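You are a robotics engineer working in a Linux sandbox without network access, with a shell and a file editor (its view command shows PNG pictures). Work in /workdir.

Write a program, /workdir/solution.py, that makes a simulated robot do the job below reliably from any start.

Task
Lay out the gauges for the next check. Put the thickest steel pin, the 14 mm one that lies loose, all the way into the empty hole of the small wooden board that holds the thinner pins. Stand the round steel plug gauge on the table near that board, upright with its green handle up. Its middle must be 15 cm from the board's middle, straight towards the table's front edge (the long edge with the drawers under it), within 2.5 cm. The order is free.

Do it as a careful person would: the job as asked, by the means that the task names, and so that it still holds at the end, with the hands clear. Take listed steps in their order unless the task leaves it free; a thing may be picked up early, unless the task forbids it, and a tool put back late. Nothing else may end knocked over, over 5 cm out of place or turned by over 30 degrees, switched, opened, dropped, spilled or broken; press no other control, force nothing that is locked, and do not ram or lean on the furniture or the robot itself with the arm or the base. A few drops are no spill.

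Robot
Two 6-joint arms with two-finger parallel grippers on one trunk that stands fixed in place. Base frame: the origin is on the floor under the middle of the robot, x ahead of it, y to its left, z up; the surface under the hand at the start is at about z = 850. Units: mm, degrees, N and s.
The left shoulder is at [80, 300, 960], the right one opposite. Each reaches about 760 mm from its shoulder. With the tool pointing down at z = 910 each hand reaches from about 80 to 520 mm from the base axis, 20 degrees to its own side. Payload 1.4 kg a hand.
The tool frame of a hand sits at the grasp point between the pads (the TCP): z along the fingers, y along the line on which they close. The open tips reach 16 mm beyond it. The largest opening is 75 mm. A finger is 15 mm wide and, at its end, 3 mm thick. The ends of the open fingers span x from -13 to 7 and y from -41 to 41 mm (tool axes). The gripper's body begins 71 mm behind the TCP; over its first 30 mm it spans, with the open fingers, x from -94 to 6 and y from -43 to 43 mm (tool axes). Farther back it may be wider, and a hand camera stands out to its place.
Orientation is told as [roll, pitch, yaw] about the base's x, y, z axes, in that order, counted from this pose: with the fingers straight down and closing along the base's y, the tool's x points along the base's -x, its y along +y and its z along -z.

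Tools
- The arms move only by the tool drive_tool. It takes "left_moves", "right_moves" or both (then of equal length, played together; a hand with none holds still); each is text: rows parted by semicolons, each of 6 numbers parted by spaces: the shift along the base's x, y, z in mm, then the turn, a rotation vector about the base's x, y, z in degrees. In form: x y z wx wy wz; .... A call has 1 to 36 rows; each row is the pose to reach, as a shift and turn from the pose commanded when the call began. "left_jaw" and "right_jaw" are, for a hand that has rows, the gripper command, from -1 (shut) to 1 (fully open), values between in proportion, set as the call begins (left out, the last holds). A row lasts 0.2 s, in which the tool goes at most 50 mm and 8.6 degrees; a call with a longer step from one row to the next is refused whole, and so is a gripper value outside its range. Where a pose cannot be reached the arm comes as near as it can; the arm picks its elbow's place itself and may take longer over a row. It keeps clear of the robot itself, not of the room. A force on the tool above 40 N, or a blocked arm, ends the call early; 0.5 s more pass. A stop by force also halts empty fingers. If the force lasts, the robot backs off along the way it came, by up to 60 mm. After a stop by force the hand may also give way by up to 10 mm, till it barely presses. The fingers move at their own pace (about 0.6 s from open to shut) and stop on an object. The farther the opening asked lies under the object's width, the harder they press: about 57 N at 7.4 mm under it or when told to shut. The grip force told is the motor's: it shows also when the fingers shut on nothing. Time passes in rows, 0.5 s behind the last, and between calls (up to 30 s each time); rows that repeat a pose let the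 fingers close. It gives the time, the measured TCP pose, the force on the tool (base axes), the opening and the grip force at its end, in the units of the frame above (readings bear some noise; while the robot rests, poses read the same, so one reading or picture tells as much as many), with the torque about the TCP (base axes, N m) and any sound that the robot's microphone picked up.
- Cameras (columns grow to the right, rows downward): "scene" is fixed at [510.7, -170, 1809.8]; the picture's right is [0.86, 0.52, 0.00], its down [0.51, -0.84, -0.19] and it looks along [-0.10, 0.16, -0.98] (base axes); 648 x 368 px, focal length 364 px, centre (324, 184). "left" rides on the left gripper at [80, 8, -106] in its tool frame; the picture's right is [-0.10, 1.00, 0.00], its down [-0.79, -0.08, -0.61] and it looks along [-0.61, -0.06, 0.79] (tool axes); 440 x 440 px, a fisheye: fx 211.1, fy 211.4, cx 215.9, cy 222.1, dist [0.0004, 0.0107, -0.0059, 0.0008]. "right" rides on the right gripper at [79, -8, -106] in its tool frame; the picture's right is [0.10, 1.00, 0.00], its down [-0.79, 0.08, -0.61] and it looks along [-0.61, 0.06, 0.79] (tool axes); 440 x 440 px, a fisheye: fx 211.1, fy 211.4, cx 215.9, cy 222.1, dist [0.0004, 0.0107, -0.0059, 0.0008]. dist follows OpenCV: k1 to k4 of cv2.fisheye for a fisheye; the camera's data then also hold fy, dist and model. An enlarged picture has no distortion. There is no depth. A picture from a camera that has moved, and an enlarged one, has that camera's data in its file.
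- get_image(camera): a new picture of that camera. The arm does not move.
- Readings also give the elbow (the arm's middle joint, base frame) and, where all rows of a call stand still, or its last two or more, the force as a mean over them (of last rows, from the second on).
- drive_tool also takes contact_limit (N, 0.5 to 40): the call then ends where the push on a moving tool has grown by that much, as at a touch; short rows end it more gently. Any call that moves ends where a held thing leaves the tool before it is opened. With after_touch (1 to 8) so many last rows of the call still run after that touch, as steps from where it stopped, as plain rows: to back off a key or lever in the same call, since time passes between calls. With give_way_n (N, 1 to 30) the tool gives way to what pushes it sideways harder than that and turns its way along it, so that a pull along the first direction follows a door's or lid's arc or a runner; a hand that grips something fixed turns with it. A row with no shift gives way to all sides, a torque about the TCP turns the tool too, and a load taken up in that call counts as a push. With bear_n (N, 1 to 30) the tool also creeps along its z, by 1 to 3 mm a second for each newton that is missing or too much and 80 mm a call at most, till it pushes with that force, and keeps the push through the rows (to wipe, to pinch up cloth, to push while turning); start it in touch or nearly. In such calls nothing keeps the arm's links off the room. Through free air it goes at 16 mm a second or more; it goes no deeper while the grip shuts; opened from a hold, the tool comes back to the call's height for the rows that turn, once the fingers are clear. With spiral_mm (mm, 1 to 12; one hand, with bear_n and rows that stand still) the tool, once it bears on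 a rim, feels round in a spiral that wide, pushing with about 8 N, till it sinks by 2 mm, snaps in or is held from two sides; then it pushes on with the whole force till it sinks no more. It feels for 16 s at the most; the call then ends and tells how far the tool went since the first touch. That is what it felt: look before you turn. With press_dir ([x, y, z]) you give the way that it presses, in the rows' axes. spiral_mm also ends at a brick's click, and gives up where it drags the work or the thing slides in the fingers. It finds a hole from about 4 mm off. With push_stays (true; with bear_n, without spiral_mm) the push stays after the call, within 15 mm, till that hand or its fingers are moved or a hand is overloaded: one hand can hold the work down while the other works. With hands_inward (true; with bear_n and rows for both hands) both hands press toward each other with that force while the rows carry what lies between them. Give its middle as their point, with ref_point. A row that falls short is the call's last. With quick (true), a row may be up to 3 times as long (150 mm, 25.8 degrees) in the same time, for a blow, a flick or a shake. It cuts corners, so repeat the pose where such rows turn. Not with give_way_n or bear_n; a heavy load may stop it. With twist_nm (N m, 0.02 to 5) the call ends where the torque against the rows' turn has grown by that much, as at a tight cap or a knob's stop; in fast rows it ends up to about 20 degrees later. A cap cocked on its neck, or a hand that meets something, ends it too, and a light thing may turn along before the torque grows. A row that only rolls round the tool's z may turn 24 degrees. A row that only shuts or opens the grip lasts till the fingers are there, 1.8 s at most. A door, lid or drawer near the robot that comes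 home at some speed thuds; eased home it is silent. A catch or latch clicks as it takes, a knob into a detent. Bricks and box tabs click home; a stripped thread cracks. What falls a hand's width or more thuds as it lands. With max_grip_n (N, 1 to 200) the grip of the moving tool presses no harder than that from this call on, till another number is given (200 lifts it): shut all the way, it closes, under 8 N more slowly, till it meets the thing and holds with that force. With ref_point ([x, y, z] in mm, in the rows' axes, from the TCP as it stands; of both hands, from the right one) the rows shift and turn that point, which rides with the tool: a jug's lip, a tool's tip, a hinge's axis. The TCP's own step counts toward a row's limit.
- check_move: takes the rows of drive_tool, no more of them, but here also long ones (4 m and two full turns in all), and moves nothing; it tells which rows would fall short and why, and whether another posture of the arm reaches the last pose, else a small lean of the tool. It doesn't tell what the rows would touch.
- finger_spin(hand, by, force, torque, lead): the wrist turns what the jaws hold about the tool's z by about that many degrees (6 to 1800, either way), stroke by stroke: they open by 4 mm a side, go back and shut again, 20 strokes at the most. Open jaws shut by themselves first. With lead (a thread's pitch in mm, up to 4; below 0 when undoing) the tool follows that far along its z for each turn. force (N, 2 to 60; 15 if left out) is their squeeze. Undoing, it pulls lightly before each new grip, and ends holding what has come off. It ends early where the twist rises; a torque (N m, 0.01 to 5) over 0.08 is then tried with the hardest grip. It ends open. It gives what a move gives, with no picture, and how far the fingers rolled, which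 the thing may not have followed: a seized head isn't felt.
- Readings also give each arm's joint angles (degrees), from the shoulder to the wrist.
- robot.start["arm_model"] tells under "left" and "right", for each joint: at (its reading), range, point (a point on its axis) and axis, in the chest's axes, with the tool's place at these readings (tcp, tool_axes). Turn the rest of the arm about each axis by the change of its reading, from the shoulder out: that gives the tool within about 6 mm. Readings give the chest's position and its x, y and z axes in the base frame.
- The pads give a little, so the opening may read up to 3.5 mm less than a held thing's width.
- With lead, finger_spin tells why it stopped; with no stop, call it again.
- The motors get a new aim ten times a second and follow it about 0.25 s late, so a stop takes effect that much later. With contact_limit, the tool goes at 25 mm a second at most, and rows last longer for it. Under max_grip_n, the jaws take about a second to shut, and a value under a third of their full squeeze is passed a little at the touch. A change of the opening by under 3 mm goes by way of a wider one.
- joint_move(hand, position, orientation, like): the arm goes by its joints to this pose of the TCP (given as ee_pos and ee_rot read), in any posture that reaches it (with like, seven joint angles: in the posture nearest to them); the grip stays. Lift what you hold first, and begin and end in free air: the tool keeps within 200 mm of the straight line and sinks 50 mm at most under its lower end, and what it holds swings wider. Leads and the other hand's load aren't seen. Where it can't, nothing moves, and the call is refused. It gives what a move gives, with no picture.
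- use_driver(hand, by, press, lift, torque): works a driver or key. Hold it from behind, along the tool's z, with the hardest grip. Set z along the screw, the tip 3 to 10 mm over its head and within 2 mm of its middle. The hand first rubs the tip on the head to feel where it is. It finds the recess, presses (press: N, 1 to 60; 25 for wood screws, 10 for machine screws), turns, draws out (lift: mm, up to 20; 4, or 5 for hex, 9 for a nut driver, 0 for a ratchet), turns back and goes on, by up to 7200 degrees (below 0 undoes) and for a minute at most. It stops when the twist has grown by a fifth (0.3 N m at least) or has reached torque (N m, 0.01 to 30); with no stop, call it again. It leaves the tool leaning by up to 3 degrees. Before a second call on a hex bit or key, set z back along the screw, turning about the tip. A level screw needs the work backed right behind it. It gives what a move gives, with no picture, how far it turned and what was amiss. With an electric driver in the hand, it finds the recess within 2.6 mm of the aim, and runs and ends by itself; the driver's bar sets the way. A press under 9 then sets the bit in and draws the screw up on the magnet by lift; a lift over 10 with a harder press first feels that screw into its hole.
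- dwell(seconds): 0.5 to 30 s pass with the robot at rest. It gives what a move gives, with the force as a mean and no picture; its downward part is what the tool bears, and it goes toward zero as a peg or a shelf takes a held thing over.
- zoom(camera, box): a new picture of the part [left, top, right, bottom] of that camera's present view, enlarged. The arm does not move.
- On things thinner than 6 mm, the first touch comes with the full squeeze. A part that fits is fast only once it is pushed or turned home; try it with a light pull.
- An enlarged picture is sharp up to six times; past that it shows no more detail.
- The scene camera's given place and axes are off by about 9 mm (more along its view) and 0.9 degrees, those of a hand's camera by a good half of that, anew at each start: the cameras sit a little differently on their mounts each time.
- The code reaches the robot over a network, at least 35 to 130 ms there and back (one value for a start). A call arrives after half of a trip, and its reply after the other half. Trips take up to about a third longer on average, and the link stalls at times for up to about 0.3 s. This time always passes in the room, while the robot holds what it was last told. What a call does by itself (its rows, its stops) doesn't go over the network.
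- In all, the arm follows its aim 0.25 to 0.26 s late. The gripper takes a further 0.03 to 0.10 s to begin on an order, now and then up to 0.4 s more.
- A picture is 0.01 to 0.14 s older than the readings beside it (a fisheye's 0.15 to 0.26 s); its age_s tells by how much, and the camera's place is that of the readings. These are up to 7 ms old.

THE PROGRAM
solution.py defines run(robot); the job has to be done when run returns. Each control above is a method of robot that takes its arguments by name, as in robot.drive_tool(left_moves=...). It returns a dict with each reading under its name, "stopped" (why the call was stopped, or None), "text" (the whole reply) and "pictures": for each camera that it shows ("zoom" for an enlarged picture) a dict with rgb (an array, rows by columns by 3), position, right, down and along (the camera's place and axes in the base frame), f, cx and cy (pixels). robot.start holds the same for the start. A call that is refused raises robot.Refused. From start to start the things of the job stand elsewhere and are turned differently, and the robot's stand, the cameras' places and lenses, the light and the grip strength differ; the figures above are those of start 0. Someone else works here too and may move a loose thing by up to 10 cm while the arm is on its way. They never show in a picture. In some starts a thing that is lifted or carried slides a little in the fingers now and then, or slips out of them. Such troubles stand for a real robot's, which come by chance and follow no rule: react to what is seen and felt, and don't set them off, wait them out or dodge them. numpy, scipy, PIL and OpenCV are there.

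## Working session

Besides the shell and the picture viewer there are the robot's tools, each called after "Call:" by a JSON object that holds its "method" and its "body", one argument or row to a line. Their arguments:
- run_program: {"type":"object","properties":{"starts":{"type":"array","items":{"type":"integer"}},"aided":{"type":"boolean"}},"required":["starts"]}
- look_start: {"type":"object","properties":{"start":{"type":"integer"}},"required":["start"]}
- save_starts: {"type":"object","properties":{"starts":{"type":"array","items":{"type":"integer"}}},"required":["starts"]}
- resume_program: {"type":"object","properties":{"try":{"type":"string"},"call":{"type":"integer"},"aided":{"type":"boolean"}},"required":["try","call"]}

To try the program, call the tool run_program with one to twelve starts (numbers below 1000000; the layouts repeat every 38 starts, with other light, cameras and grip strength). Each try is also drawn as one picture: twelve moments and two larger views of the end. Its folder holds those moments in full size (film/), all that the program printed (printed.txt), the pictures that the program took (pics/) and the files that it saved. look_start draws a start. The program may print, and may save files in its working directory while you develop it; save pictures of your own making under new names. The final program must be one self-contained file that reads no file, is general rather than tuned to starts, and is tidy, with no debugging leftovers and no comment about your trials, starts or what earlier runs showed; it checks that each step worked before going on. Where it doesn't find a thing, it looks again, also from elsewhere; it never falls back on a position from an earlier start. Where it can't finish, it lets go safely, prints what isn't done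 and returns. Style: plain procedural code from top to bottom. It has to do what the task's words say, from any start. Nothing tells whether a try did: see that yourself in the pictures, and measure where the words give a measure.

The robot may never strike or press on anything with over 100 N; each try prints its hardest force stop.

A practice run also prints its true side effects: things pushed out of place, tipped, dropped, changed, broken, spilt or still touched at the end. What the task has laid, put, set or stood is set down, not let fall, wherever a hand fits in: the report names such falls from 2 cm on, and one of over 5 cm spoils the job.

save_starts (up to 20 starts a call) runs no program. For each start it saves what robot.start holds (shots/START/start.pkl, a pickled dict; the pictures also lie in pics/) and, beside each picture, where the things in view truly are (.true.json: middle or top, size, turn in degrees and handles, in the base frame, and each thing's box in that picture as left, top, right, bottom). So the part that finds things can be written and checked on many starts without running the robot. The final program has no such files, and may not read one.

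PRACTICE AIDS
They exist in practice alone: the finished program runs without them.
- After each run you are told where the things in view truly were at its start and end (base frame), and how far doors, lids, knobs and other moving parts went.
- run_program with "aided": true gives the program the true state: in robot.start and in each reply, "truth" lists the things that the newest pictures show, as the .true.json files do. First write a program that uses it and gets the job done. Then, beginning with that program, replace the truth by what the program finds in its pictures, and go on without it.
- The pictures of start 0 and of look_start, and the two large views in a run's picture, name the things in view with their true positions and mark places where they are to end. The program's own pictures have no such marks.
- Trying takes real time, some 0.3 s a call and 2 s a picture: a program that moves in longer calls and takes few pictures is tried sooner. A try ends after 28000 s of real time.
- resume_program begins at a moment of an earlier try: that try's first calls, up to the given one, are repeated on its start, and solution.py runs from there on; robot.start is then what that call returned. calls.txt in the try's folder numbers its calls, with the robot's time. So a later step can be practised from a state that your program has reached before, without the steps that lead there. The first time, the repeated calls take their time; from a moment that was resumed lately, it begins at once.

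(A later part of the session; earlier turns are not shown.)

```bash
cd /workdir; cat src/f_insert.py
```

```text
# Putting the pin into the hole

def hole_in(board):
    return board[0] + board[1] @ HOLE


def over_hole(held, board, ahead, rise, lean):
    """The right tool's pose with the pin's tip that far beyond and above the hole, its top leaning towards the robot."""
    yaw = bearing('right', hole_in(board))
    tip = hole_in(board) + upright(yaw) @ [ahead, 0, rise]
    return holding(held, attitude(HOLE_PITCH, yaw), tip, upright(yaw) @ [-np.sin(np.radians(lean)), 0, np.cos(np.radians(lean))])


def tip_height(held, board):
    pin, axes = from_tool('right', held)
    dbg('tip-hole', (pin - PIN_HALF * axes[:, 2] - hole_in(board)) @ upright(bearing('right', hole_in(board))), 'lean', np.degrees(axes[:, 2] - UP) @ upright(bearing('right', hole_in(board))), 'held', held[0])
    return (pin - PIN_HALF * axes[:, 2] - hole_in(board))[2]


def see_board(robot, board, shift, turn):
    """The board's pose as the right hand sees it, with that hand levelled on it, or None."""
    corners = [board[0] + board[1] @ (BOARD_HALF * [x, y, z]) for x in (-1, 1) for y in (-1, 1) for z in (-2, 0)]
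    place, axes, seen = fit(look(robot, 'right', corners, 6 + 2 * shift), board_outline, *board, [shift] * 3, [turn] * 3)
    truth()
    return level('right', place, axes, axes[:, 2], TABLE + 2 * BOARD_HALF[2]) if seen > 0.55 else None


def see_pin(robot, held, outline, shift, turn):
    """The pose in the right tool's frame of the pin between its fingers, or None."""
    pin, axes = from_tool('right', held)
    picture = look(robot, 'right', [pin + PIN_HALF * axes[:, 2], pin - PIN_HALF * axes[:, 2]], 10 + 2 * shift)
    pin, axes, seen = fit(picture, outline, pin, axes, [3, 1.5, shift], [1, turn, 0.01])
    return in_tool('right', pin, axes) if seen > 0.45 else None


def hover(robot, held, board, ahead, rise, shift, turn):
    """Hold the pin over the hole and look at both anew; gives their poses, or None."""
    if move(robot, 'right', [over_hole(held, board, ahead, rise, 8) + (PIN_WEIGHT,)], 20 if rise > 50 else 10) and holds('right', 2 * PIN_RADIUS):
        board, held = see_board(robot, board, shift, turn), see_pin(robot, held, pin_outline, 4, 4)
        if board and held:
            tip_height(held, board)
            return held, board
    return None


def seat_pin(robot, held, board):
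    """Push the pin home and let go of it; gives how deep it then stands."""
    for beyond, wiggle in ((0, 0.7), (4, 1.2), (8, 1.8)):
        move(robot, 'right', [over_hole(held, board, -3, -HOLE_DEPTH - beyond, 0)], 3, wiggle, **jaws('right', 0))
        tip_height(held, board)
        set_jaws(robot, 'right', 26)
        held = see_pin(robot, held, pin_top_outline, 6, 2) or held
        board = see_board(robot, board, 4, 2) or board
        depth = -tip_height(held, board)
        if depth > HOLE_DEPTH - 2.5:
            break
    place, axes = tool_pose('right')
    move(robot, 'right', [(place - 30 * axes[:, 2], axes, 0.0), (place - 50 * axes[:, 2] + 70 * UP, axes)], 10)
    return depth


def insert_pin(robot, things):
    """Bring the pin from the right hand into the hole; gives how deep it stands there, or None if it didn't go in."""
    held, board, (place, axes) = grip_for_hole(), things['board'], tool_pose('right')
    move(robot, 'right', [(place + 50 * UP, axes), over_hole(held, board, -70, 140, 8)])
    found = hover(robot, held, board, -40, 85, 16, 4) or hover(robot, held, board, -80, 120, 30, 6)
    checkpoint('hole', found=found, things=things)
    for _ in range(5):
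        found = found and hover(robot, *found, 3, 13, 4, 2)
        if not found:
            break
        held, board = found
        hand = swept([over_hole(held, board, 0, 0, 13), over_hole(held, board, 0, -HOLE_DEPTH, 0)], 26)
        if hand[:, 2].min() < TABLE + 3 or plug_clearance(hand + things['board'][0] - board[0], things).min() < 15:
            break
        # The leaning pin is drawn back over the hole, swaying, till its low edge drops in; then it is raised upright.
        move(robot, 'right', [over_hole(held, board, 4, 8, 13), over_hole(held, board, 4, 0, 12), over_hole(held, board, 4, 0, 12) + (-0.7,)], 5)
        gap = np.clip(tip_height(held, board) - 1, 0, 8)
        if gap:
            move(robot, 'right', [over_hole(held, board, 4, -gap, 12)], 2)
            tip_height(held, board)
        move(robot, 'right', [over_hole(held, board, -6, -1 - gap, 6)], 0.6, 1.5)
        tip_height(held, board)
        move(robot, 'right', [over_hole(held, board, -4, -7 - gap, 0)], 2, 0.7)
        held = holds('right', 2 * PIN_RADIUS) and see_pin(robot, held, pin_top_outline, 2, 2)
        if held and tip_height(held, board) < -3:
            return seat_pin(robot, held, board)
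        move(robot, 'right', [over_hole(*found, 0, 0, 0) + (PIN_WEIGHT,), over_hole(*found, 0, 25, 4)], 6)
    return None


# The job

def place_pin(robot, things):
    """Take the loose pin to the hole; gives how deep it stands there, or None if it is loose again."""
    grip = plan_pin_grip(things)
    dbg('grip', grip)
    held = grip and pick_pin(robot, things, *grip)
    if not held:
        return None
    hand = grip[0]
    if hand == 'left' and hand_over(robot, things, held):
        hand, held, depth = 'right', grip_for_hole(), insert_pin(robot, things)
        if depth is not None:
            return depth
    if holds(hand, 2 * PIN_RADIUS):
        lay_pin(robot, things, hand, held)
    return None


def plug_spot(things):
    """Where the plug gauge is to stand next: at its goal, or aside while it would keep the hand from the pin there."""
    goal, plug = plug_goal(things), things['plug']
    if 'pin' not in things:
        return goal
    spots = goal, goal + 240 * np.cross(UP, things['out'])
    if any(distance(plug, spot) < PLUG_SLACK for spot in spots) and plan_pin_grip(things):
        return plug
    for spot in spots:
        if distance(plug, spot) > PLUG_SLACK and pin_clearance(spot, things) > DISC_RADIUS + 10 and plan_pin_grip({**things, 'plug': spot}):
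            return spot
    return plug


def run(robot):
    STATE.clear()
    STATE.update(robot.start, lenses=robot.start['pictures'])
    for hand in ('left', 'right'):
        STATE.update({hand + ' load': 0.0, hand + ' lead': np.zeros(6), hand + ' error': (np.zeros(3), np.eye(3))})
        calibrate(robot, hand)
    depth, plug_placed = None, False
    for rounds_left in range(14, -1, -1):
        things = find_things(robot, depth is None and rounds_left > 3)
        plug_placed = things and distance(things['plug'], plug_goal(things)) < PLUG_SLACK
        if not things or not rounds_left or (plug_placed and 'pin' not in things):
            break
        spot = plug_spot(things)
        dbg('ROUND', rounds_left, 'plug off', things['plug'] - plug_goal(things), 'spot', spot)
        if distance(things['plug'], spot) >= PLUG_SLACK:
            move_plug(robot, things, spot)
        else:
            depth = place_pin(robot, things)
    dbg('END', depth, things and things['plug'] - plug_goal(things))
    if depth is None or depth < HOLE_DEPTH - 2.5:
        print('Not done: the 14 mm pin is not all the way in its hole.')
    if not plug_placed:
        print('Not done: the plug gauge does not stand 15 cm in front of the board.')
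```

```bash
cd /workdir; cat src/c_fit.py src/d_survey.py
```

```text
# Outlines, in a thing's own frame and as seen from an eye in that frame

def stroke(points, inner, eye, rounding=0.0):
    """An edge as rows of a point and the outward normal of the plane in which the eye sees it."""
    normals = unit(np.cross(np.gradient(points, axis=0), points - eye))
    normals *= np.sign(np.sum(normals * (points - inner), 1))[:, None]
    return np.c_[points + rounding * normals, normals]


def line(start, end, count):
    return np.linspace(start, end, 2 * count + 1)[1::2]


def ring(radius, height, first, last, count):
    angles = line(first, last, count)
    return np.c_[radius * np.cos(angles), radius * np.sin(angles), np.full(count, height)]


def cylinder(eye, radius, low, high, rounding, sides, ends):
    """The outline of a cylinder round z; sides and ends give the number of points on each part."""
    facing, half = np.arctan2(eye[1], eye[0]), np.arccos(min(radius / np.hypot(eye[0], eye[1]), 1))
    strokes = []
    for angle in (facing - half, facing + half) if half > 0.3 else ():
        foot = radius * np.array([np.cos(angle), np.sin(angle), 0])
        strokes.append(stroke(line(foot + (low + 2) * UP, foot + (high - 2) * UP, sides), (low + high) / 2 * UP, eye))
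    for height, seen, count in ((low + rounding, eye[2] < low, ends[0]), (high - rounding, eye[2] > high, ends[1])):
        if count and (seen or half > 0.3):
            arc = (facing + half, facing + 2 * np.pi - half) if seen else (facing - half, facing + half)
            strokes.append(stroke(ring(radius - rounding, height, *arc, count), (low + high) / 2 * UP, eye, rounding))
    return np.vstack(strokes)


def pin_outline(eye):
    return cylinder(eye, PIN_RADIUS, -PIN_HALF, PIN_HALF, 0.9, 24, (14, 14))


def pin_top_outline(eye):
    return cylinder(eye, PIN_RADIUS, -8, PIN_HALF, 0.9, 20, (0, 16))


def plug_outline(eye):
    rim = stroke(ring(DISC_RADIUS - 0.5, DISC_HEIGHT, 0, 2 * np.pi, 50), DISC_HEIGHT * UP, eye)
    return np.vstack([rim, cylinder(eye, DISC_RADIUS, 0, DISC_HEIGHT, 1.0, 6, (20, 0)),
                      cylinder(eye, HANDLE_RADIUS, DISC_HEIGHT, PLUG_HEIGHT, 0.0, 24, (0, 14))])


def board_outline(eye):
    core, middle = BOARD_HALF - BOARD_ROUNDING, -BOARD_HALF[2] * UP
    strokes = [stroke(ring(HOLE_RADIUS, 0, 0, 2 * np.pi, 30) + HOLE, HOLE, eye)]
    for along in range(3):
        for signs in ((-1, -1), (-1, 1), (1, -1), (1, 1)):
            start, end = core * np.insert(signs, along, -1), core * np.insert(signs, along, 1)
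            faces = np.delete((eye - middle - start) * np.sign(start) > BOARD_ROUNDING, along)
            if faces.sum() == 1:
                strokes.append(stroke(middle + line(start, end, int(core[along] / 3) + 4), middle, eye, BOARD_ROUNDING))
    return np.vstack(strokes)


def finger_outline(eye, gap):
    strokes = []
    for side in (-1, 1):
        corners = np.array([[-21.8, 0, -4], [-5, 0, 16], [5, 2, 16], [6, 6.5, -14]]) * [1, side, 1] + [0, side * gap / 2, 0]
        strokes += [stroke(line(a, b, count), corners.mean(0), eye) for a, b, count in zip(corners, corners[1:], (16, 6, 16))]
    return np.vstack(strokes)


# Fitting an outline to a picture

def project(camera, points):
    offset = np.asarray(points, float) - camera['position']
    depth = np.maximum(offset @ camera['along'], 1e-3)
    return np.stack([camera['cx'] - 0.5 + camera['f'] * (offset @ camera['right']) / depth,
                     camera['cy'] - 0.5 + camera['f'] * (offset @ camera['down']) / depth], -1)


def slopes(picture, background=None):
    colour = cv2.cvtColor(picture['rgb'], cv2.COLOR_RGB2Lab).astype(np.float32)
    if background:
        colour -= cv2.cvtColor(background['rgb'], cv2.COLOR_RGB2Lab)
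    down, right = np.gradient(cv2.GaussianBlur(colour * np.float32([1, 1.5, 1.5]), (0, 0), 1.1), axis=(0, 1))
    return right, down


def edge_field(right, down):
    """Edge directions as doubled angles, of length 1 on clear edges and near 0 on faint ones."""
    strength = (right ** 2 + down ** 2).sum(2)
    doubled = np.dstack([(right ** 2 - down ** 2).sum(2), (2 * right * down).sum(2)])
    return doubled / (strength + FAINT ** 2)[..., None]


def search(picture, field, outline, place, axes, spread, random):
    """The pose near the guess whose outline lies best on the picture's edges, from coarse to fine, and some close to it."""
    edges = outline((picture['position'] - place) @ axes)
    scale = picture['f'] / ((place - picture['position']) @ picture['along'])
    lever = np.c_[edges[:, 3:], np.cross(edges[:, :3], edges[:, 3:])] * spread * scale
    grip = lever.T @ lever / len(lever)
    poses = random.normal(size=(5000, 6))
    for blur in np.geomspace(np.clip(np.sqrt(grip.trace()) / 5, 2, 9), 1.2, 6):
        sharp = np.pad(cv2.GaussianBlur(field, (0, 0), blur) - cv2.GaussianBlur(field, (0, 0), 3 * blur), ((1, 1), (1, 1), (0, 0)))
        turns = (axes @ Rotation.from_rotvec(poses[:, 3:] * spread[3:]).as_matrix()).transpose(0, 2, 1)
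        pixels = project(picture, edges[:, :3] @ turns + (place + (poses[:, :3] * spread[:3]) @ axes.T)[:, None])
        columns, rows = np.clip(np.rint(pixels) + 1, 0, np.array(sharp.shape[1::-1]) - 1).astype(int).transpose(2, 0, 1)
        normals = edges[:, 3:] @ turns
        doubled = (normals @ picture['right'] + 1j * (normals @ picture['down'])) ** 2
        score = np.mean(sharp[rows, columns, 0] * doubled.real + sharp[rows, columns, 1] * doubled.imag, 1)
        best = poses[np.argsort(-score * np.exp(-np.sum(poses ** 2, 1) / 150))[:60]]
        step = np.linalg.cholesky(np.linalg.inv(grip / blur ** 2 + 4 * np.eye(6)))
        poses = np.vstack([best, np.repeat(best, 30, 0) + random.normal(size=(1800, 6)) @ step.T * 0.7])
    nearby = random.normal(size=(2, 6)) @ np.linalg.cholesky(np.linalg.inv(grip / 16 + 4 * np.eye(6))).T
    return (best[0] + np.vstack([np.zeros(6), nearby, -nearby])) * spread


def refine(picture, right, down, outline, place, axes, spread, pose):
    """Least squares on the edges found across the outline; also the share of the outline that was seen."""
    for reach in (6, 5, 4, 3, 3, 3):
        now, now_axes = place + axes @ pose[:3], axes @ rotation(pose[3:])
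        edges = outline((picture['position'] - now) @ now_axes)
        arms, normals = edges[:, :3] @ now_axes.T, edges[:, 3:] @ now_axes.T
        across = np.c_[normals @ picture['right'], normals @ picture['down']]
        size = np.linalg.norm(across, axis=1) * ((now + arms - picture['position']) @ picture['along']) / picture['f']
        across, steps = unit(across), np.arange(-reach - 1, reach + 1.1, 0.5)
        profile = 0
        for slide in (-2, 0, 2):
            spots = (project(picture, now + arms) + slide * across[:, ::-1] * [1, -1])[:, None] + steps[:, None] * across[:, None]
            dx, dy = (cv2.remap(slope, spots.astype(np.float32), None, cv2.INTER_CUBIC) for slope in (right, down))
            profile = profile + (dx * across[:, 0, None, None] + dy * across[:, 1, None, None]) / 3
        profile = np.linalg.norm(profile, axis=2)
        before, middle, after = profile[:, :-2], profile[:, 1:-1], profile[:, 2:]
        peaks = (middle > before) & (middle >= after) & (middle > np.maximum(0.4 * middle.max(1, keepdims=True), 0.7 * FAINT))
        pick = np.arange(len(peaks)), np.argmax(peaks * np.arange(1, peaks.shape[1] + 1), 1)
        bend = np.minimum(before[pick] - 2 * middle[pick] + after[pick], -1e-6)
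        offset = steps[pick[1] + 1] + 0.25 * np.clip((before[pick] - after[pick]) / bend, -1, 1)
        clear = peaks[pick] * middle[pick] ** 2 / (middle[pick] ** 2 + FAINT ** 2)
        lever = np.c_[normals @ axes, np.cross(arms, normals) @ axes] / size[:, None]
        change = np.zeros(6)
        for _ in range(4):
            agree = clear / (1 + ((offset - lever @ change) / (reach / 4)) ** 2)
            change = np.linalg.solve(lever.T @ (lever * agree[:, None]) / 4 + np.diag(spread ** -2), lever.T @ (agree * offset) / 4 - pose / spread ** 2)
        pose = pose + change
    seen = np.mean(clear * (np.abs(offset - lever @ change) < 1.5))
    return place + axes @ pose[:3], axes @ rotation(pose[3:]), seen


def fit(picture, outline, place, axes, shift, turn, background=None):
    """Fit a thing whose guessed pose is uncertain by shift (mm) and turn (degrees) along its own axes.

    Gives its place, its axes and the share of its outline that the picture shows.
    """
    spread, random = np.r_[shift, np.radians(turn)], np.random.default_rng(0)
    right, down = slopes(picture, background)
    poses = np.vstack([np.zeros(6)] + [search(picture, edge_field(right, down), outline, place, axes, spread, random) for _ in range(3)])
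    best = max((refine(picture, right, down, outline, place, axes, spread, pose) for pose in poses), key=lambda result: result[2])
    note_fit(picture, outline, place, axes, best)
    return best


# Finding the things

def look(robot, camera, points, margin):
    """An enlarged picture of these points and a margin round them."""
    lens, view = STATE['lenses'][camera], {}
    if camera != 'scene':
        STATE.update(robot.dwell(seconds=0.5))
        place, axes = tool_pose(camera)
        view = {key: axes @ value + (place if key == 'position' else 0) for key, value in STATE[camera + ' mount'].items()}
    offsets = np.array(points) - {**lens, **view}['position']
    x, y, z = (offsets @ {**lens, **view}[key] for key in ('right', 'down', 'along'))
    stretch = 1 / z if camera == 'scene' else np.arctan2(np.hypot(x, y), z) / np.hypot(x, y)
    pixels = lens['f'] * np.c_[x, y] * stretch[:, None] + [lens['cx'], lens['cy']]
    pad, size = margin * lens['f'] / np.linalg.norm(offsets.mean(0)), np.array(lens['rgb'].shape[1::-1])
    box = np.r_[np.clip(pixels.min(0) - pad, 0, size - 20), np.clip(pixels.max(0) + pad, 20, size)]
    return {**robot.zoom(camera=camera, box=[int(value) for value in box])['pictures']['zoom'], **view}


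def calibrate(robot, hand):
    """Find where the hand's camera sits from the fingertips that it sees."""
    (place, axes), lens = tool_pose(hand), STATE['lenses'][hand]
    STATE[hand + ' mount'] = {key: (lens[key] - (place if key == 'position' else 0)) @ axes for key in ('position', 'right', 'down', 'along')}
    picture = look(robot, hand, [place + axes @ [5, y, z] for y in (-45, 45) for z in (16, -20)], 14)
    place, axes = tool_pose(hand)
    fingers, _, seen = fit(picture, lambda eye: finger_outline(eye, STATE[hand + '_finger_gap']), place, axes, [6] * 3, [0.01] * 3)
    if seen > 0.6:
        STATE[hand + ' mount']['position'] -= (fingers - place) @ axes


def top_view(picture, height):
    """The picture laid out on the level grid at that height over the table."""
    pixels = project(picture, np.dstack([GRID, np.full(GRID.shape[:2], TABLE + height)]))
    return cv2.remap(picture['rgb'], pixels.astype(np.float32), None, cv2.INTER_CUBIC, borderMode=cv2.BORDER_REPLICATE)


def patches(picture, height, hues, saturation):
    """Patches of one colour as (middle, long side, short side, heading of the long side)."""
    view = cv2.GaussianBlur(top_view(picture, height), (0, 0), 1).astype(np.float32) + 8
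    hue, strength, _ = cv2.split(cv2.cvtColor(view / np.median(view[80:240], (0, 1)), cv2.COLOR_RGB2HSV))
    mask = np.uint8((hue > hues[0]) & (hue < hues[1]) & (strength > saturation))
    mask = cv2.morphologyEx(cv2.morphologyEx(mask, cv2.MORPH_CLOSE, np.ones((5, 5))), cv2.MORPH_OPEN, np.ones((3, 3)))
    found = []
    for contour in cv2.findContours(mask, cv2.RETR_EXTERNAL, cv2.CHAIN_APPROX_NONE)[0]:
        middle, sides, angle = cv2.minAreaRect(np.float32(GRID[contour[:, 0, 1], contour[:, 0, 0]]))
        found.append((np.array(middle), max(sides), min(sides), angle + 90 * (sides[1] > sides[0])))
    return found


def board_guesses(picture):
    wood = sorted(patches(picture, 20, (5, 45), 0.25), key=lambda patch: abs(patch[1] - 175) + abs(patch[2] - 55))
    return [(np.r_[middle, TABLE + 2 * BOARD_HALF[2]], upright(angle % 180 - 90)) for middle, _, _, angle in wood[:3]]


def plug_guesses(picture, board):
    """The handle's top is at the far end of a narrow green patch."""
    green = sorted(patches(picture, PLUG_HEIGHT, (90, 175), 0.2), key=lambda patch: abs(patch[2] - 22) + distance(patch[0], board) / 30)
    return [(np.r_[middle + unit(middle - picture['position'][:2]) * (length - width) / 2, TABLE], np.eye(3)) for middle, length, width, _ in green[:4]]


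def pin_guesses(picture, things):
    """Short straight bars on the free table top, the clearest first."""
    field = edge_field(*slopes({'rgb': top_view(picture, PIN_RADIUS)})[::-1])
    x, y = np.mgrid[-64:65:2, -64:65:2]
    yaws, scores = np.arange(0, 180, 10), []
    for yaw in np.radians(yaws):
        along, across = np.abs(x * np.cos(yaw) + y * np.sin(yaw)), np.abs(y * np.cos(yaw) - x * np.sin(yaw))
        bar, ends, beside = (along < 33) & (across < 9), (abs(along - 52) < 10) & (across < 9), (along < 33) & (abs(across - 19) < 5)
        kernel = bar / bar.sum() - ends / ends.sum() - 0.5 * beside / beside.sum()
        scores.append(cv2.filter2D(np.maximum(field @ [-np.cos(2 * yaw), -np.sin(2 * yaw)], 0), -1, kernel))
    spots = np.dstack([GRID, np.full(GRID.shape[:2], TABLE + PIN_RADIUS)])
    free = (clearance(spots, things) > 3) & (edge_clearance(spots, things) > 5) & (distance(spots, things['board'][0]) < WORK_AREA)
    score, best, guesses = np.max(scores, 0) * free, np.argmax(scores, 0), []
    for _ in range(5):
        spot = np.unravel_index(np.argmax(score), score.shape)
        guesses.append((spots[spot], lying(yaws[best[spot]])))
        score[distance(spots, spots[spot]) < 30] = -1
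    return guesses


def front_edge(picture, board):
    """The first long straight edge between the board and the robot: a point on it and the way out over it."""
    contrast = np.linalg.norm(slopes({'rgb': top_view(picture, 0)})[1], axis=2)
    rows, columns = np.flatnonzero(GRID[:, 0, 0] < board[0] - 120), np.flatnonzero(np.abs(GRID[0, :, 1] - board[1]) < 260)
    yaws = np.arange(-15, 15.1, 0.25)
    slants = np.tan(np.radians(yaws))[:, None, None] * (columns - columns.mean())
    lines = np.median(contrast[np.maximum(np.rint(rows[:, None] - slants), 0).astype(int), columns], 2)
    last = np.flatnonzero(lines.max(0) > 0.4 * lines.max())[-1]
    yaw = yaws[np.argmax(lines[:, max(last - 4, 0):last + 1].max(1))]
    return np.array([GRID[last, 0, 0], board[1], TABLE]), -upright(yaw)[:, 0]


def confirm(robot, camera, guesses, outline, size, shift, turn, enough):
    """The fitted pose of the guess that enlarged pictures bear out best, or None."""
    best = None
    for place, axes in guesses:
        *pose, seen = fit(look(robot, camera, [place], size), outline, place, axes, shift, turn)
        if seen > 0.75:
            return pose
        if seen > enough:
            best, enough = pose, seen
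    return best


def overview(robot, camera):
    if camera == 'scene':
        return robot.get_image(camera=camera)['pictures'][camera]
    return look(robot, camera, [(x, y, TABLE) for x in (360, 700) for y in (-230, 230)], 0)


def survey(robot, camera, things, with_pin):
    """Add what this camera finds: the board together with the plug gauge and the table's front edge, and the loose pin."""
    picture, (shift, height, tilt) = overview(robot, camera), (6, 3, 0.5) if camera == 'scene' else (12, 15, 4)
    truth()
    board = confirm(robot, camera, board_guesses(picture), board_outline, 120, [shift, shift, height], [tilt, tilt, 3], 0.5)
    if board and camera != 'scene':
        board = level(camera, *board, board[1][:, 2], things['board'][0] if things else TABLE + 2 * BOARD_HALF[2])
        picture, height, tilt = overview(robot, camera), 5, 1
    if board and not things:
        plug = confirm(robot, camera, plug_guesses(picture, board[0]), plug_outline, 100, [2 * shift, 2 * shift, height], [tilt, tilt, 0.01], 0.5)
        if plug:
            edge, out = front_edge(picture, board[0])
            things.update(board=board, plug=plug[0], edge=edge, out=out)
    if things and with_pin:
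        pin = confirm(robot, camera, pin_guesses(picture, things), pin_outline, 60, [shift, height, shift + 2], [tilt, 6, 0.01], 0.62)
        if pin:
            things['pin'] = pin
    dbg('SURVEY', camera, *['%s %s' % (key, value[0] if key in ('board', 'pin') else value) for key, value in things.items()])


def find_things(robot, with_pin):
    """Look from above with the hands out of the way, then with the hands elsewhere, then through the hands' cameras."""
    things = {}
    for camera, resting in (('scene', ()), ('scene', ((220, 480, 1140), 40, 45)), ('left', ()), ('right', ())):
        for hand in sorted(('left', 'right'), key=lambda hand: hand == camera):
            park(robot, hand, *(((330, 170, 1150), 38, -22) if hand == camera else resting))
        survey(robot, camera, things, with_pin)
        if things and ('pin' in things or not with_pin):
            break
    return things
```

```bash
cd /workdir; cat dev/build.sh dev/final.py dev/digest.py dev/x4.py; ls dev runs | head -150; python3 dev/digest.py "021*"
```

```text
#!/bin/bash
# build.sh [extra.py] : development build with logging
cd /workdir; cat src/[a-f]_*.py $1 dev/logwrap.py > solution.py; python3 -m py_compile solution.py && wc -l solution.py
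# final.py : src without the debugging lines -> solution.py
import glob,re,py_compile
text=''.join(open(f).read() for f in sorted(glob.glob('/workdir/src/[a-f]_*.py')))
lines=[l for l in text.split('\n') if not re.match(r'\s*(dbg|truth|note_fit|checkpoint)\(',l) and not l.endswith('# DEV')]
open('/workdir/solution.py','w').write('\n'.join(lines).rstrip()+'\n'); py_compile.compile('/workdir/solution.py',doraise=True); print(len(lines),'lines, longest',max(map(len,lines)))
# digest.py runs : one short paragraph a run
import sys,glob,pickle,re,numpy as np,collections
np.set_printoptions(precision=1,suppress=True,linewidth=200)
for d in sorted(sum((glob.glob('/workdir/runs/'+r) for r in sys.argv[1].split(',')),[]),key=lambda d:(d.split('/')[-1][:3],int(d.split('start')[-1]))):
    F=pickle.load(open(d+'/fits.pkl','rb')); N=open(d+'/notes.txt').read().split('\n'); S=collections.defaultdict(list)
    for f in F: S[f['caller'][:7]+':'+f['name'][:-8]].append(f['seen'])
    print('==',d.split('/')[-1],' '.join('%s %d-%d'%(k,100*min(v),100*max(v)) for k,v in S.items()))
    ev=[]
    for l in N:
        w=l.split()
        if len(w)<2: continue
        if w[1]=='ROUND': ev.append('R%s%s'%(w[0],re.sub(r'\.\d*','',re.search(r'\[.*?\]',l).group()).replace('  ',' ')))
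        if w[1]=='grip': ev.append('grip'+re.sub(r'array|\s','',l[l.index('grip')+4:]))
        if w[1] in('STOPPED','REACH','SOUND','REFUSED','LAY'): ev.append('!!'+l[:95].strip())
        if w[1]=='offset': ev.append('o%.0f'%np.linalg.norm(np.array(re.search(r'\[(.*?)\]',l).group(1).split(),float)))
        if w[1]=='tip-hole': ev.append('t'+','.join('%.0f'%float(x) for x in re.search(r'\[(.*?)\]',l).group(1).split())); held=l[l.index('held'):]
        if w[1]=='END': ev.append(l[4:]+' '+globals().get('held',''))
        if 'Error' in l: ev.append('!!'+l)
    print('   ',' '.join(ev))

def experiment(robot):
    g = globals(); count = {'insert': 0, 'pick': 0}
    real_insert, real_plan, real_pick = insert_pin, plan_pin_grip, pick_pin
    def insert(robot, things):
        count['insert'] += 1
        return real_insert(robot, things) if count['insert'] > 1 else None
    def plan(things, hands=None):
        if hands: return real_plan(things, hands)
        if distance(things['plug'], plug_goal(things)) < 30: return None
        if count['insert'] == 1 and count['pick'] == 1: return real_plan(things, ('right',)) or real_plan(things)
        return real_plan(things)
    def pick(*a):
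        r = real_pick(*a); count['pick'] += bool(r); return r
    g.update(insert_pin=insert, plan_pin_grip=plan, pick_pin=pick)
    _main(robot)
_main = run
dev:
arm.py
build.sh
const.py
digest.py
e1.py
e2.py
e3.py
e4.py
e5.py
e6.py
final.py
fit.py
fits.py
geo.py
joints.py
kin.py
lib0.py
logwrap.py
look.py
off.py
refit.py
sh.py
sheet.py
show.py
stiff.py
stiff2.py
sub.py
t1.py
t10.py
t2.py
t3.py
t4.py
t5.py
t6.py
t7.py
t8.py
t9.py
top.py
x1.py
x2.py
x3.py
x4.py

runs:
003_start0
004_start0
005_start0
005_start2
006_start4
007_start4
008_start4
009_start4
010_start4
011_start4
012_start1
012_start11
012_start14
012_start22
012_start26
012_start3
012_start5
012_start9
013_start1
013_start11
014_start1
015_start1
016_start0
016_start11
016_start14
016_start3
017_start0
018_start10
018_start12
018_start13
018_start15
018_start16
018_start6
018_start7
018_start8
019_start17
019_start18
019_start22
020_start17
020_start18
020_start22
021_start19
021_start20
021_start23
== 021_start19 calibra: 92-95 confirm:board 86-95 confirm:plug 84-91 confirm:pin 86-99 move_pl:plug 77-82 pick_pi:pin 66-96 hand_ov:pin_top 49-83 see_boa:board 71-93 see_pin:pin 77-77 see_pin:pin_top 73-82
    R10[ 56 -160  -0] R28[ 37 -274  -1] R46[ -4 -239  -1 ] grip('left',([1.,0.01,0.]),8,0) o58 o27 o2 !!75 LAY right [432.8 -47.2 866.6] R86[ -4 -238  -1] grip('right',([0.89,-0.45,-0.]),15,0) !!98 LAY right [436.9 -71.6 867. ] R108[ -3 -239  -0] grip('left',([0.87,0.49,-0.]),8,-20) o56 !!131 LAY left [408.1  14.4 869.7] R141[ -4 -237  -1 ] grip('left',([0.75,-0.67,-0.]),8,0) o63 o32 o2 t-47,-18,66 t4,1,14 t3,2,1 t-7,2,-3 t-8,2,-13 t-8,2,-24 t-1,0,-22 R197[  0 -236  -1 ] END 21.97 [-3.2 -3.1  0.8] held [22.  -0.6  8.9]
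== 021_start20 calibra: 95-96 confirm:board 39-95 confirm:plug 2-76 confirm:pin 1-97 move_pl:plug 78-88 pick_pi:pin 70-95 hand_ov:pin_top 72-80
    R11[ -31 -180  3] R29[ -5 -242  3] grip('left',([1.,0.,-0.]),8,0) o67 o16 o2 !!58 LAY right [428.4 -61.5 866.6] R69[ -5 -242  3] grip('right',([0.86,-0.51,-0.]),8,0) !!81 LAY right [398.8 -59.4 866.7] R91[ -5 -242  3] grip('left',([0.82,0.57,-0.]),8,-10) !!104 SOUND heard: thud, thud !!104 STOPPED stopped in row 26 (left hand): the held thing left the tool; the commanded pose is !!105 SOUND heard: thud R161[ -5 -242  2] !!172 STOPPED stopped in row 15 (right hand): the held thing left the tool; the commanded pose is R228[ -1 -234   2] gripNone R282[ -1 -233  2] END None [-3.6  1.9  2.6] held [22.  -0.6  8.9]
== 021_start23 calibra: 90-94 confirm:board 90-93 confirm:plug 7-83 confirm:pin 93-99 move_pl:plug 77-88 pick_pi:pin 48-98 hand_ov:pin_top 76-87
    R10[-13 -72 -0] R29[ 56 -256  -0] !!40 STOPPED stopped in row 15 (right hand): the held thing left the tool; the commanded pose is R47[ 13 -241  -0] R65[ -4 -239  -0] grip('left',([1.,-0.,-0.]),8,0) R83[ -4 -239  -0] grip('left',([1.,0.02,-0.]),8,0) o56 o26 o3 o1 !!115 LAY right [511.6 -31.7 866.6] !!117 SOUND heard: thud, thud !!117 STOPPED stopped in row 8 (right hand): the held thing left the tool; the commanded pose is R127[ -4 -239  -0] grip('right',([0.89,-0.46,-0.]),22,20) !!139 LAY right [508.1 -86.9 871.7] R149[ -4 -239  -0] grip('right',([0.9,0.45,-0.]),22,0) R158[ -4 -239  -0] grip('right',([0.9,0.45,-0.]),22,0) R173[ -4 -239  -0] grip('right',([0.9,0.45,-0.]),22,0) !!185 LAY right [481.5 -86.  867.1] !!186 STOPPED stopped in row 2 (right hand): the held thing left the tool; the commanded pose is R194[ -3 -239  -0] grip('right',([0.89,0.46,-0.]),22,0) R203[ -4 -239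  -0] grip('right',([0.89,0.46,-0.]),22,0) R214[ -4 -239  -0] END None [-2.5 -3.9 -1.2] held [22.  -0.6  8.9]
```

```bash
cd /workdir; awk '$1>=88 && $1<=108' runs/021_start20/notes.txt | cut -c1-260; sed -n 100,108p runs/021_start20/calls.txt | cut -c1-400; ls runs/021_start20 runs/021_start20/film
```

```text
 88 TRUE pin [419.0, -51.0, 857.0] yaw -55.0 tilt 90; plug [430.0, -259.0, 912.0] yaw 30.0 tilt 0
 89 fit board [585.3 -14.8 882.4] d [-2.  -3.8  2.4] [-0.   0.1  0.4] seen 0.8
 90 fit plug [ 430.1 -256.3  853.1] d [-1.3  1.2  3.1] [ 0.7  0.  -0. ] seen 0.75
 91 fit pin [422.1 -43.3 856.9] d [ 0.6 -0.1  0.5] [ 0.   4.6 -0. ] seen 0.92
 91 SURVEY scene board [585.31 -14.82 882.41] plug [ 430.06 -256.34  853.06] edge [282.   -14.82 850.  ] out [-1.  0. -0.] pin [422.11 -43.27 856.88]
 91 ROUND 11 plug off [  -5.3 -242.2    3.1] spot [ 430.1 -256.3  853.1]
 91 grip ('left', array([ 0.82,  0.57, -0.  ]), 8, -10)
 92 move left [ 356.8  -15.  1036.3] miss [ 0.8 -1.4 -2.4] [-0.1  0.5  0.5]
 93 move left [400.3 -56.3 946.3] miss [ 0.3  2.2 -3.7] [0.3 0.4 0. ]
 95 fit pin [424.9 -45.  852.9] d [-3.  -4.   1.3] [ 4.5 -0.   0. ] seen 0.83
 95 level left [-13.8  -0.3   0.2] [ 0.1 -4.4  0.8]
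 96 move left [420.5 -46.1 894.4] miss [-1.   0.4 -2.8] [ 0.2  0.1 -0.5]
 98 fit pin [437.6 -37.  857.1] d [-0.6  0.1 -6.1] [0.3 0.  0. ] seen 0.75
 98 level left [-14.5  -0.3   0.5] [ 0.1 -4.7  0.9]
 99 move left [416.6 -49.5 866.4] miss [-0.9 -1.2 -3.7] [0.2 0.2 0.2]
101 fit pin [434.3 -40.8 857.6] d [-1.2  0.6 -5.8] [-0.6 -0.5 -0. ] seen 0.7
102 jaws left 12.8
103 move left [415.5 -46.8 903.7] miss [-0.5 -2.1  3.8] [-0.3 -0.3  0.2]
104 SOUND heard: thud, thud
104 STOPPED stopped in row 26 (left hand): the held thing left the tool; the commanded pose is now the measured one
105 SOUND heard: thud
105 move left [ 300.  370. 1090.] miss [-1.2  0.9 -0.3] [ 0.1 -0.5 -0.1]
106 TRUE pin [110.0, -122.0, 53.0] yaw -34.0 tilt 90; plug [430.0, -259.0, 912.0] yaw 30.0 tilt 0
107 fit board [585.3 -14.8 882.4] d [-2.7 -3.8  2.4] [-0.   0.1 -0.3] seen 0.79
108 fit plug [ 430.1 -256.5  852.6] d [0.2 3.3 2.6] [ 0.7  0.  -0. ] seen 0.74
100 193.2 s dwell
101 193.2 s zoom
102 194.6 s drive_tool
103 196.9 s drive_tool
104 202.8 s drive_tool
105 208.2 s drive_tool
106 208.2 s get_image
107 208.3 s zoom
108 209.0 s zoom
runs/021_start20:
calls.txt
film
film.png
fits.pkl
log.pkl
notes.txt
pics
printed.txt
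solution.py

runs/021_start20/film:
00_0s.png
01_25s.png
02_46s.png
03_75s.png
04_103s.png
05_135s.png
06_183s.png
07_218s.png
08_272s.png
09_327s.png
10_409s.png
11_469s.png
```

```bash
cd /workdir; awk '$1>=112 && $1<=215' runs/021_start23/notes.txt | cut -c1-220 | grep -v "SURVEY\|level" | head -120; cat dev/logwrap.py
```

```text
112 jaws right 12.9
113 jaws left 34.0
114 move left [454.7  62.5 996. ] miss [ -3.7   2.3 -12.4] [ 0.8  1.7 -0.7]
115 move left [ 300.  370. 1090.] miss [ 0.8 -0.9 -5.6] [-0.2  0.4  0.7]
115 LAY right [511.6 -31.7 866.6]
117 SOUND heard: thud, thud
117 STOPPED stopped in row 8 (right hand): the held thing left the tool; the commanded pose is now the measured one
119 move right [511.6 -31.7 854.6] miss [ -0.1   0.4 -14.8] [ 0.1  0.7 -0.1]
120 jaws right 34.0
121 move right [511.6 -31.7 936.6] miss [-0.4  1.3 22.9] [ 0.2 -1.   0.1]
123 move right [ 300. -370. 1090.] miss [ 0.5  0.5 -0.4] [0.2 0.9 0.1]
124 TRUE pin [604.0, -83.0, 857.0] yaw -118.0 tilt 90; plug [526.0, -211.0, 912.0] yaw 167.0 tilt 0
125 fit board [698.2  15.  874.3] d [ 3.2 -2.  -5.7] [ 0.  -0.   0.5] seen 0.92
126 fit plug [ 544.1 -224.6  849.7] d [ 3.5 -3.5 -0.3] [-0.2 -0.2 -0. ] seen 0.81
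127 fit pin [620.7 -97.  856.1] d [-1.2 -0.9 -0.1] [-0.   2.3  0. ] seen 0.95
127 ROUND 9 plug off [  -4.  -239.6   -0.3] spot [ 544.1 -224.6  849.7]
127 grip ('right', array([ 0.89, -0.46, -0.  ]), 22, 20)
128 move right [ 538.  -107.4 1035.2] miss [3.3 0.1 0.1] [-0.1  0.  -0.1]
129 move right [594.4 -86.9 945.2] miss [ 0.3  0.4 -1.7] [-0.2  0.2  0.1]
131 fit pin [608.3 -86.6 858.2] d [  3.4   2.1 -15.8] [-0.3 -1.1 -0. ] seen 0.97
132 move right [581.1 -75.5 894.1] miss [ 1.  -0.9  5.4] [-0.1 -0.5 -0.1]
134 fit pin [606.8 -83.9 857.9] d [ 1.6  0.9 -1.4] [-0.1  0.  -0. ] seen 0.93
135 move right [580.4 -73.3 866.1] miss [ 0.  -1.  -4.9] [-0.3  0.3  0.3]
137 fit pin [606.  -83.  856.3] d [ 0.4 -0.7 -0.7] [0.1 0.  0. ] seen 0.92
138 jaws right 12.9
139 move right [579.  -73.4 902.3] miss [-0.9 -0.5 -0.3] [-0.   0.1  0.3]
139 LAY right [508.1 -86.9 871.7]
141 move right [508.1 -86.9 901.7] miss [ 0.5 -0.6  1.4] [-0.2 -0.3 -0.1]
142 move right [508.1 -86.9 859.7] miss [ 1.1 -0.1 -9.5] [-0.3 -0.1 -0.1]
143 jaws right 33.7
144 move right [508.1 -86.9 941.7] miss [-2.8 -1.   8.1] [-0.3  0.1  0.2]
145 move right [ 300. -370. 1090.] miss [-0.5  0.5  2.1] [0.  0.1 0.4]
146 TRUE pin [529.0, -75.0, 857.0] yaw -63.0 tilt 90; plug [526.0, -211.0, 912.0] yaw 167.0 tilt 0
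147 fit board [698.2  14.9 874.3] d [ 3.2 -1.1 -5.7] [ 0.  -0.   0.5] seen 0.93
148 fit plug [ 544.1 -224.6  849.8] d [ 3.3 -3.6 -0.2] [-0.2 -0.2 -0. ] seen 0.81
149 fit pin [546.1 -88.6 854.5] d [ 1.1 -2.5  0.7] [ 0.1 -3.5  0. ] seen 0.97
149 ROUND 8 plug off [  -4.1 -239.5   -0.2] spot [ 544.1 -224.6  849.8]
149 grip ('right', array([ 0.9 ,  0.45, -0.  ]), 22, 0)
150 move right [ 466.1 -125.  1034.2] miss [0.3 0.7 2.6] [ 0.3 -0.6  0.1]
151 move right [ 521.1 -101.1  944.2] miss [ 1.7 -1.4  1.9] [ 0.  -0.9 -0.2]
153 fit pin [522. -88. 871.] d [ 11.3  16.5 -21.3] [ 2.4 -0.3  0. ] seen 0.53
154 move right [ 300. -370. 1090.] miss [-1.8 -2.4  2.2] [ 0.2  0.5 -0.3]
155 TRUE pin [529.0, -75.0, 857.0] yaw -63.0 tilt 90; plug [526.0, -211.0, 912.0] yaw 167.0 tilt 0
156 fit board [698.2  14.9 874.3] d [ 3.2 -1.1 -5.7] [ 0.  -0.   0.5] seen 0.93
157 fit plug [ 544.1 -224.6  849.8] d [ 3.3 -3.3 -0.2] [-0.2 -0.2 -0. ] seen 0.81
158 fit pin [546.1 -88.6 854.5] d [ 1.1 -2.5  0.7] [ 0.1 -3.5  0. ] seen 0.97
158 ROUND 7 plug off [  -4.1 -239.5   -0.2] spot [ 544.1 -224.6  849.8]
158 grip ('right', array([ 0.9 ,  0.45, -0.  ]), 22, 0)
159 move right [ 466.1 -125.  1034.2] miss [ 2.3 -0.4  2.8] [ 0.3 -0.8  0.2]
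160 move right [ 521.1 -101.1  944.2] miss [ 1.7 -0.1  2.1] [ 0.1 -0.5 -0.3]
162 fit pin [527.5 -87.  868. ] d [  9.7  13.5 -15.9] [ 5.6 -0.  -0. ] seen 0.59
163 move right [523.2 -89.1 894.7] miss [-0.1 -1.7 -0.4] [-0.5 -0.  -0.4]
165 fit pin [541.8 -71.  854.3] d [ 7.9 -2.7 -3.2] [ 0.3  0.5 -0. ] seen 0.55
166 move right [517.8 -83.2 866.7] miss [3.9 0.8 6.2] [ 0.3 -0.8  0.1]
168 fit pin [541.3 -69.2 854.5] d [ 1.8 -2.5 -0.7] [ 0.2 -0.9  0. ] seen 0.48
169 move right [ 300. -370. 1090.] miss [2.  0.4 2.6] [ 0.4 -0.5  0.2]
170 TRUE pin [529.0, -75.0, 857.0] yaw -63.0 tilt 90; plug [526.0, -211.0, 912.0] yaw 167.0 tilt 0
171 fit board [698.2  15.  874.3] d [ 3.2 -2.  -5.7] [ 0.  -0.   0.5] seen 0.92
172 fit plug [ 544.1 -224.6  849.7] d [ 3.2 -3.4 -0.3] [-0.2 -0.2 -0. ] seen 0.81
173 fit pin [546.1 -88.7 854.5] d [ 1.1 -2.5  0.7] [ 0.1 -3.5  0. ] seen 0.97
173 ROUND 6 plug off [  -4.  -239.6   -0.3] spot [ 544.1 -224.6  849.7]
173 grip ('right', array([ 0.9 ,  0.45, -0.  ]), 22, 0)
174 move right [ 466.  -125.  1034.2] miss [3.  0.4 4.4] [-0.2  0.2  0.1]
175 move right [ 521.1 -101.1  944.2] miss [-1.1 -0.4 -2.3] [-0.1  0.1 -0.1]
177 fit pin [552.5 -69.9 850.7] d [13.9 -3.8 14.1] [-0.4 -0.8  0. ] seen 0.63
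178 move right [525.7 -82.8 894.7] miss [-1.9 -1.7  1. ] [-0.5  0.4 -0.4]
180 fit pin [547.  -66.5 855.8] d [ 5.5 -1.2 -1.6] [-3.8  0.3  0. ] seen 0.8
181 move right [509.5 -84.7 866.7] miss [-2.6 -0.6  2. ] [0.3 0.3 0.5]
183 fit pin [533.4 -72.4 857. ] d [ 0.6 -0.  -1. ] [-0.4 -0.1  0. ] seen 0.76
184 jaws right 12.9
185 move right [512.2 -84.6 899.6] miss [-2.5 -1.3  3.8] [-0.   0.1  0.3]
185 LAY right [481.5 -86.  867.1]
186 STOPPED stopped in row 2 (right hand): the held thing left the tool; the commanded pose is now the measured one
187 move right [481.5 -86.  855.1] miss [-9.4 -0.1 -9.3] [-0.4  2.3  0.3]
188 jaws right 33.7
189 move right [481.5 -86.  937.1] miss [ 10.9 -10.5   7.9] [-1.2 -2.1 -1.3]
190 move right [ 300. -370. 1090.] miss [ 0.3 -3.2 -1.3] [-0.2  0.6 -0.5]
191 TRUE pin [538.0, -83.0, 857.0] yaw 117.0 tilt 90; plug [526.0, -211.0, 912.0] yaw 167.0 tilt 0
192 fit board [698.1  15.1 874.5] d [ 3.1 -1.9 -5.5] [ 0.  -0.   0.5] seen 0.91
193 fit plug [ 544.1 -224.6  849.7] d [ 3.3 -3.3 -0.3] [-0.2 -0.2 -0. ] seen 0.81
194 fit pin [555.8 -96.5 854.9] d [-0.4 -2.1 -0.3] [ 0.1  7.1 -0. ] seen 0.94
194 ROUND 5 plug off [  -3.9 -239.7   -0.3] spot [ 544.1 -224.6  849.7]
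194 grip ('right', array([ 0.89,  0.46, -0.  ]), 22, 0)
195 move right [ 475.5 -132.  1034.6] miss [ 2.7 -0.7 -0.8] [-0.2 -0.1  0.1]
196 move right [ 531.  -109.2  944.6] miss [ 0.4 -0.5 -1.4] [-0.1 -0.1  0. ]
198 fit pin [544.6 -90.  851.5] d [10.9 -3.4 -7.1] [ 3.2 -0.2 -0. ] seen 0.52
199 move right [ 300. -370. 1090.] miss [-2.3 -3.6 -0.4] [ 0.2  0.8 -0.1]
200 TRUE pin [538.0, -83.0, 857.0] yaw 117.0 tilt 90; plug [526.0, -211.0, 912.0] yaw 167.0 tilt 0
201 fit board [698.1  15.  874.4] d [ 3.1 -1.  -5.6] [ 0.  -0.   0.5] seen 0.92
202 fit plug [ 544.1 -224.6  849.7] d [ 3.5 -3.5 -0.3] [-0.2 -0.2 -0. ] seen 0.81
203 fit pin [555.9 -96.6 854.8] d [ 1.3 -2.2  0.6] [ 0.1 -2.9  0. ] seen 0.95
203 ROUND 4 plug off [  -4.  -239.5   -0.3] spot [ 544.1 -224.6  849.7]
203 grip ('right', array([ 0.89,  0.46, -0.  ]), 22, 0)
204 move right [ 475.5 -132.1 1034.5] miss [2.4 0.4 0.5] [ 0.2 -0.1 -0. ]
205 move right [ 531.  -109.3  944.5] miss [ 0.1 -0.4 -0.9] [ 0.  -0.2 -0.1]
207 fit pin [541.2 -93.1 869.2] d [  9.7  14.4 -11.5] [4.8 0.1 0. ] seen 0.59
208 move right [534.3 -96.7 894.7] miss [-0.9 -2.4 -0.3] [-0.5  0.  -0.1]
210 fit pin [551.4 -79.1 853.8] d [ 7.8 -3.2 -4.7] [0.9 0.5 0. ] seen 0.54
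211 move right [ 300. -370. 1090.] miss [-1.9 -0.9  2.3] [ 0.6  0.3 -0. ]
212 TRUE pin [538.0, -83.0, 857.0] yaw 117.0 tilt 90; plug [526.0, -211.0, 912.0] yaw 167.0 tilt 0
213 fit board [698.1  15.  874.4] d [ 3.1 -1.  -5.6] [ 0.  -0.   0.5] seen 0.92
214 fit plug [ 544.1 -224.6  849.8] d [ 3.4 -3.5 -0.2] [-0.2 -0.2 -0. ] seen 0.81
214 ROUND 3 plug off [  -4.  -239.5   -0.2] spot [548.1  15.  850. ]
215 move right [ 470.  -236.1 1031.8] miss [3.2 0.5 5.6] [-0.1 -1.1  0.3]


# ---- development logging ----
import pickle as _pk, sys as _sys
_NOTES = []; _FITS = []
def dbg(*a):
    _NOTES.append('%3d ' % LOG.n + ' '.join(str(np.round(x, 2 if np.ndim(x) == 0 else 1)) if isinstance(x, (float, np.floating, np.ndarray)) else str(x) for x in a))
def note_fit(picture, outline, place, axes, best):
    px = []
    for P, A in ((place, axes), best[:2]):
        px.append(project(picture, outline((picture['position'] - P) @ A)[:, :3] @ A.T + P))
    f = _sys._getframe(1).f_locals
    _FITS.append(dict(n=LOG.last_pic, name=outline.__name__, px=px, seen=best[2], guess=(place, axes), best=best, shift=f['shift'], turn=f['turn'], bg=f['background'] is not None,
                      view={k: picture[k] for k in ('position', 'right', 'down', 'along')}, caller=_sys._getframe(2).f_code.co_name))
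    dbg('fit', outline.__name__[:-8], best[0], 'd', (best[0] - place) @ axes, np.degrees(turn_between(axes, best[1])) @ axes, 'seen', best[2])
class _Log:
    def __init__(s, robot):
        s._r = robot; s.start = robot.start; s.Refused = robot.Refused; s.log = []; s.n = 0; s.truth = {}; s.last_pic = 0
        s._add('start', {}, robot.start)
    def _add(s, name, kw, r):
        f = _sys._getframe(2); st = []
        while f and len(st) < 8:
            st.append(f.f_code.co_name); f = f.f_back
        e = {k: v for k, v in r.items() if k not in ('pictures',)}
        e['pictures'] = {c: {a: (b if a != 'rgb' else cv2.imencode('.png', b[..., ::-1])[1]) for a, b in p.items()} for c, p in r.get('pictures', {}).items()}
        if e['pictures']: s.last_pic = s.n
        s.log.append(dict(n=s.n, name=name, kw=kw, r=e, stack=st, tag=None))
        for t in r.get('truth') or []: s.truth[t['name'], str(t.get('size'))] = dict(t, n=s.n)
        for l in r['text'].split('\n'):
            if 'out of reach' in l: dbg('REACH', l[:150])
            if 'sound' in l.lower() or 'heard' in l.lower(): dbg('SOUND', l[:150])
        if r.get('stopped') and name != 'start': dbg('STOPPED', r['stopped'][:150])
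    def __getattr__(s, name):
        fn = getattr(s._r, name)
        def call(**kw):
            s.n += 1
            r = fn(**kw); s._add(name, kw, r); return r
        return call
def truth():
    out = []
    for t in LOG.truth.values():
        n = {'pin gauge': 'pin' if t.get('size', [0])[0] == 14 else None, 'plug gauge': 'plug', 'pin gauge block': 'board'}.get(t['name'])
        if n and t['n'] == LOG.last_pic: out.append('%s %s yaw %s tilt %s' % (n, t['centre'], t['yaw'], t['tilt']))
    if out: dbg('TRUE', '; '.join(out))
def checkpoint(name, **kw):
    dbg('CHECKPOINT', name); _pk.dump((LOG.n, {k: v for k, v in STATE.items() if k != 'pictures'}, kw), open('cp_%s.pkl' % name, 'wb'))
_run = globals().get('experiment') or run
def run(robot):
    np.set_printoptions(precision=2, suppress=True, linewidth=200)
    L = _Log(robot); globals()['LOG'] = L; del _NOTES[:]; del _FITS[:]
    try:
        _run(L)
    except Exception:
        import traceback
        _NOTES.append(traceback.format_exc()); print(traceback.format_exc()[-300:])
    finally:
        _pk.dump(L.log, open('log.pkl', 'wb')); _pk.dump(_FITS, open('fits.pkl', 'wb')); open('notes.txt', 'w').write('\n'.join(_NOTES) + '\n')
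```

```bash
cd /workdir; cat dev/fits.py dev/refit.py; python3 dev/fits.py 021_start23 "f['caller']=='pick_pin' and f['n']>125" 5 0.5
```

```text
import sys; from show import *
run=sys.argv[1]; sel=sys.argv[2]; cols=int(sys.argv[3]) if len(sys.argv)>3 else 4; s=float(sys.argv[4]) if len(sys.argv)>4 else 1
ims=[]
for run in run.split(','):
    L=load(run); F=pickle.load(open('/workdir/runs/'+run+'/fits.pkl','rb'))
    for e,c,p in pics(L):
        fs=[f for f in F if f['n']==e['n']]; n=e['n']; name=' '.join(f['name'] for f in fs); stack=e['stack']; seen=min([f['seen'] for f in fs] or [1]); cam=e['kw'].get('camera',c)
        if not eval(sel): continue
        im=cv2.resize((255*(p['rgb']/255.)**.75).astype('u1'),None,fx=s,fy=s,interpolation=cv2.INTER_CUBIC if s>1 else cv2.INTER_AREA)
        for f in fs:
            for px,col,st in zip(f['px'],[(0,120,255),(255,0,0)],(3,1)):
                for u,v in np.clip(px[::st],-99,2000): cv2.circle(im,(int(((u+.5)*s-.5)*16),int(((v+.5)*s-.5)*16)),14,col,-1,cv2.LINE_AA,4)
        ims.append((im,'%s:%d '%(run[9:],n)+' '.join('%.2f'%f['seen'] for f in fs)))
sheet(ims[:24],cols); print(len(ims))
# refit.py runs filter : refit logged pictures with the present src; prints changes
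import sys,time; sys.path.insert(0,'/workdir/dev'); from show import *
exec(''.join(open(f).read() for f in sorted(glob.glob('/workdir/src/[a-f]_*.py'))))
note_fit=lambda *a:None; dbg=note_fit
np.set_printoptions(precision=1,suppress=True,linewidth=200)
T=0;N=0
for d in sorted(sum((glob.glob('/workdir/runs/'+r) for r in sys.argv[1].split(',')),[])):
    run=d.split('/')[-1]; L=load(run); F=pickle.load(open(d+'/fits.pkl','rb')); P={e['n']:(e,p) for e,c,p in pics(L) if c=='zoom'}
    bgs=[n for n,(e,p) in P.items() if 'hand_over' in e['stack'] and not any(f['n']==n for f in F)]
    for f in F:
        if f['name']=='<lambda>': continue
        e,p=P[f['n']]; n=f['n']; name=f['name'].replace('free_end','pin_top'); cam=e['kw']['camera']; seen=f['seen']; caller=f['caller']
        if not eval(sys.argv[2]): continue
        bg=P[max(b for b in bgs if b<n)][1] if f['bg'] else None
        t=time.time(); b=fit({**p,**f['view']},globals()[name],*f['guess'],f['shift'],f['turn'],bg); T+=time.time()-t; N+=1
        if abs(b[2]-seen)>0.06 or np.linalg.norm(b[0]-f['best'][0])>1.5: print(run,n,name,cam,caller,'%.2f -> %.2f'%(seen,b[2]),b[0]-f['best'][0])
print(N,T/N)Traceback (most recent call last):
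  File "/workdir/dev/fits.py", line 8, in <module>
    if not eval(sel): continue
           ~~~~^^^^^
  File "<string>", line 1, in <module>
NameError: name 'f' is not defined. Did you mean: 'F'?
```

```bash
cd /workdir; python3 dev/fits.py 021_start23 "fs and 'pick_pin' in stack and n>145" 4 0.6
```

```text
10
```

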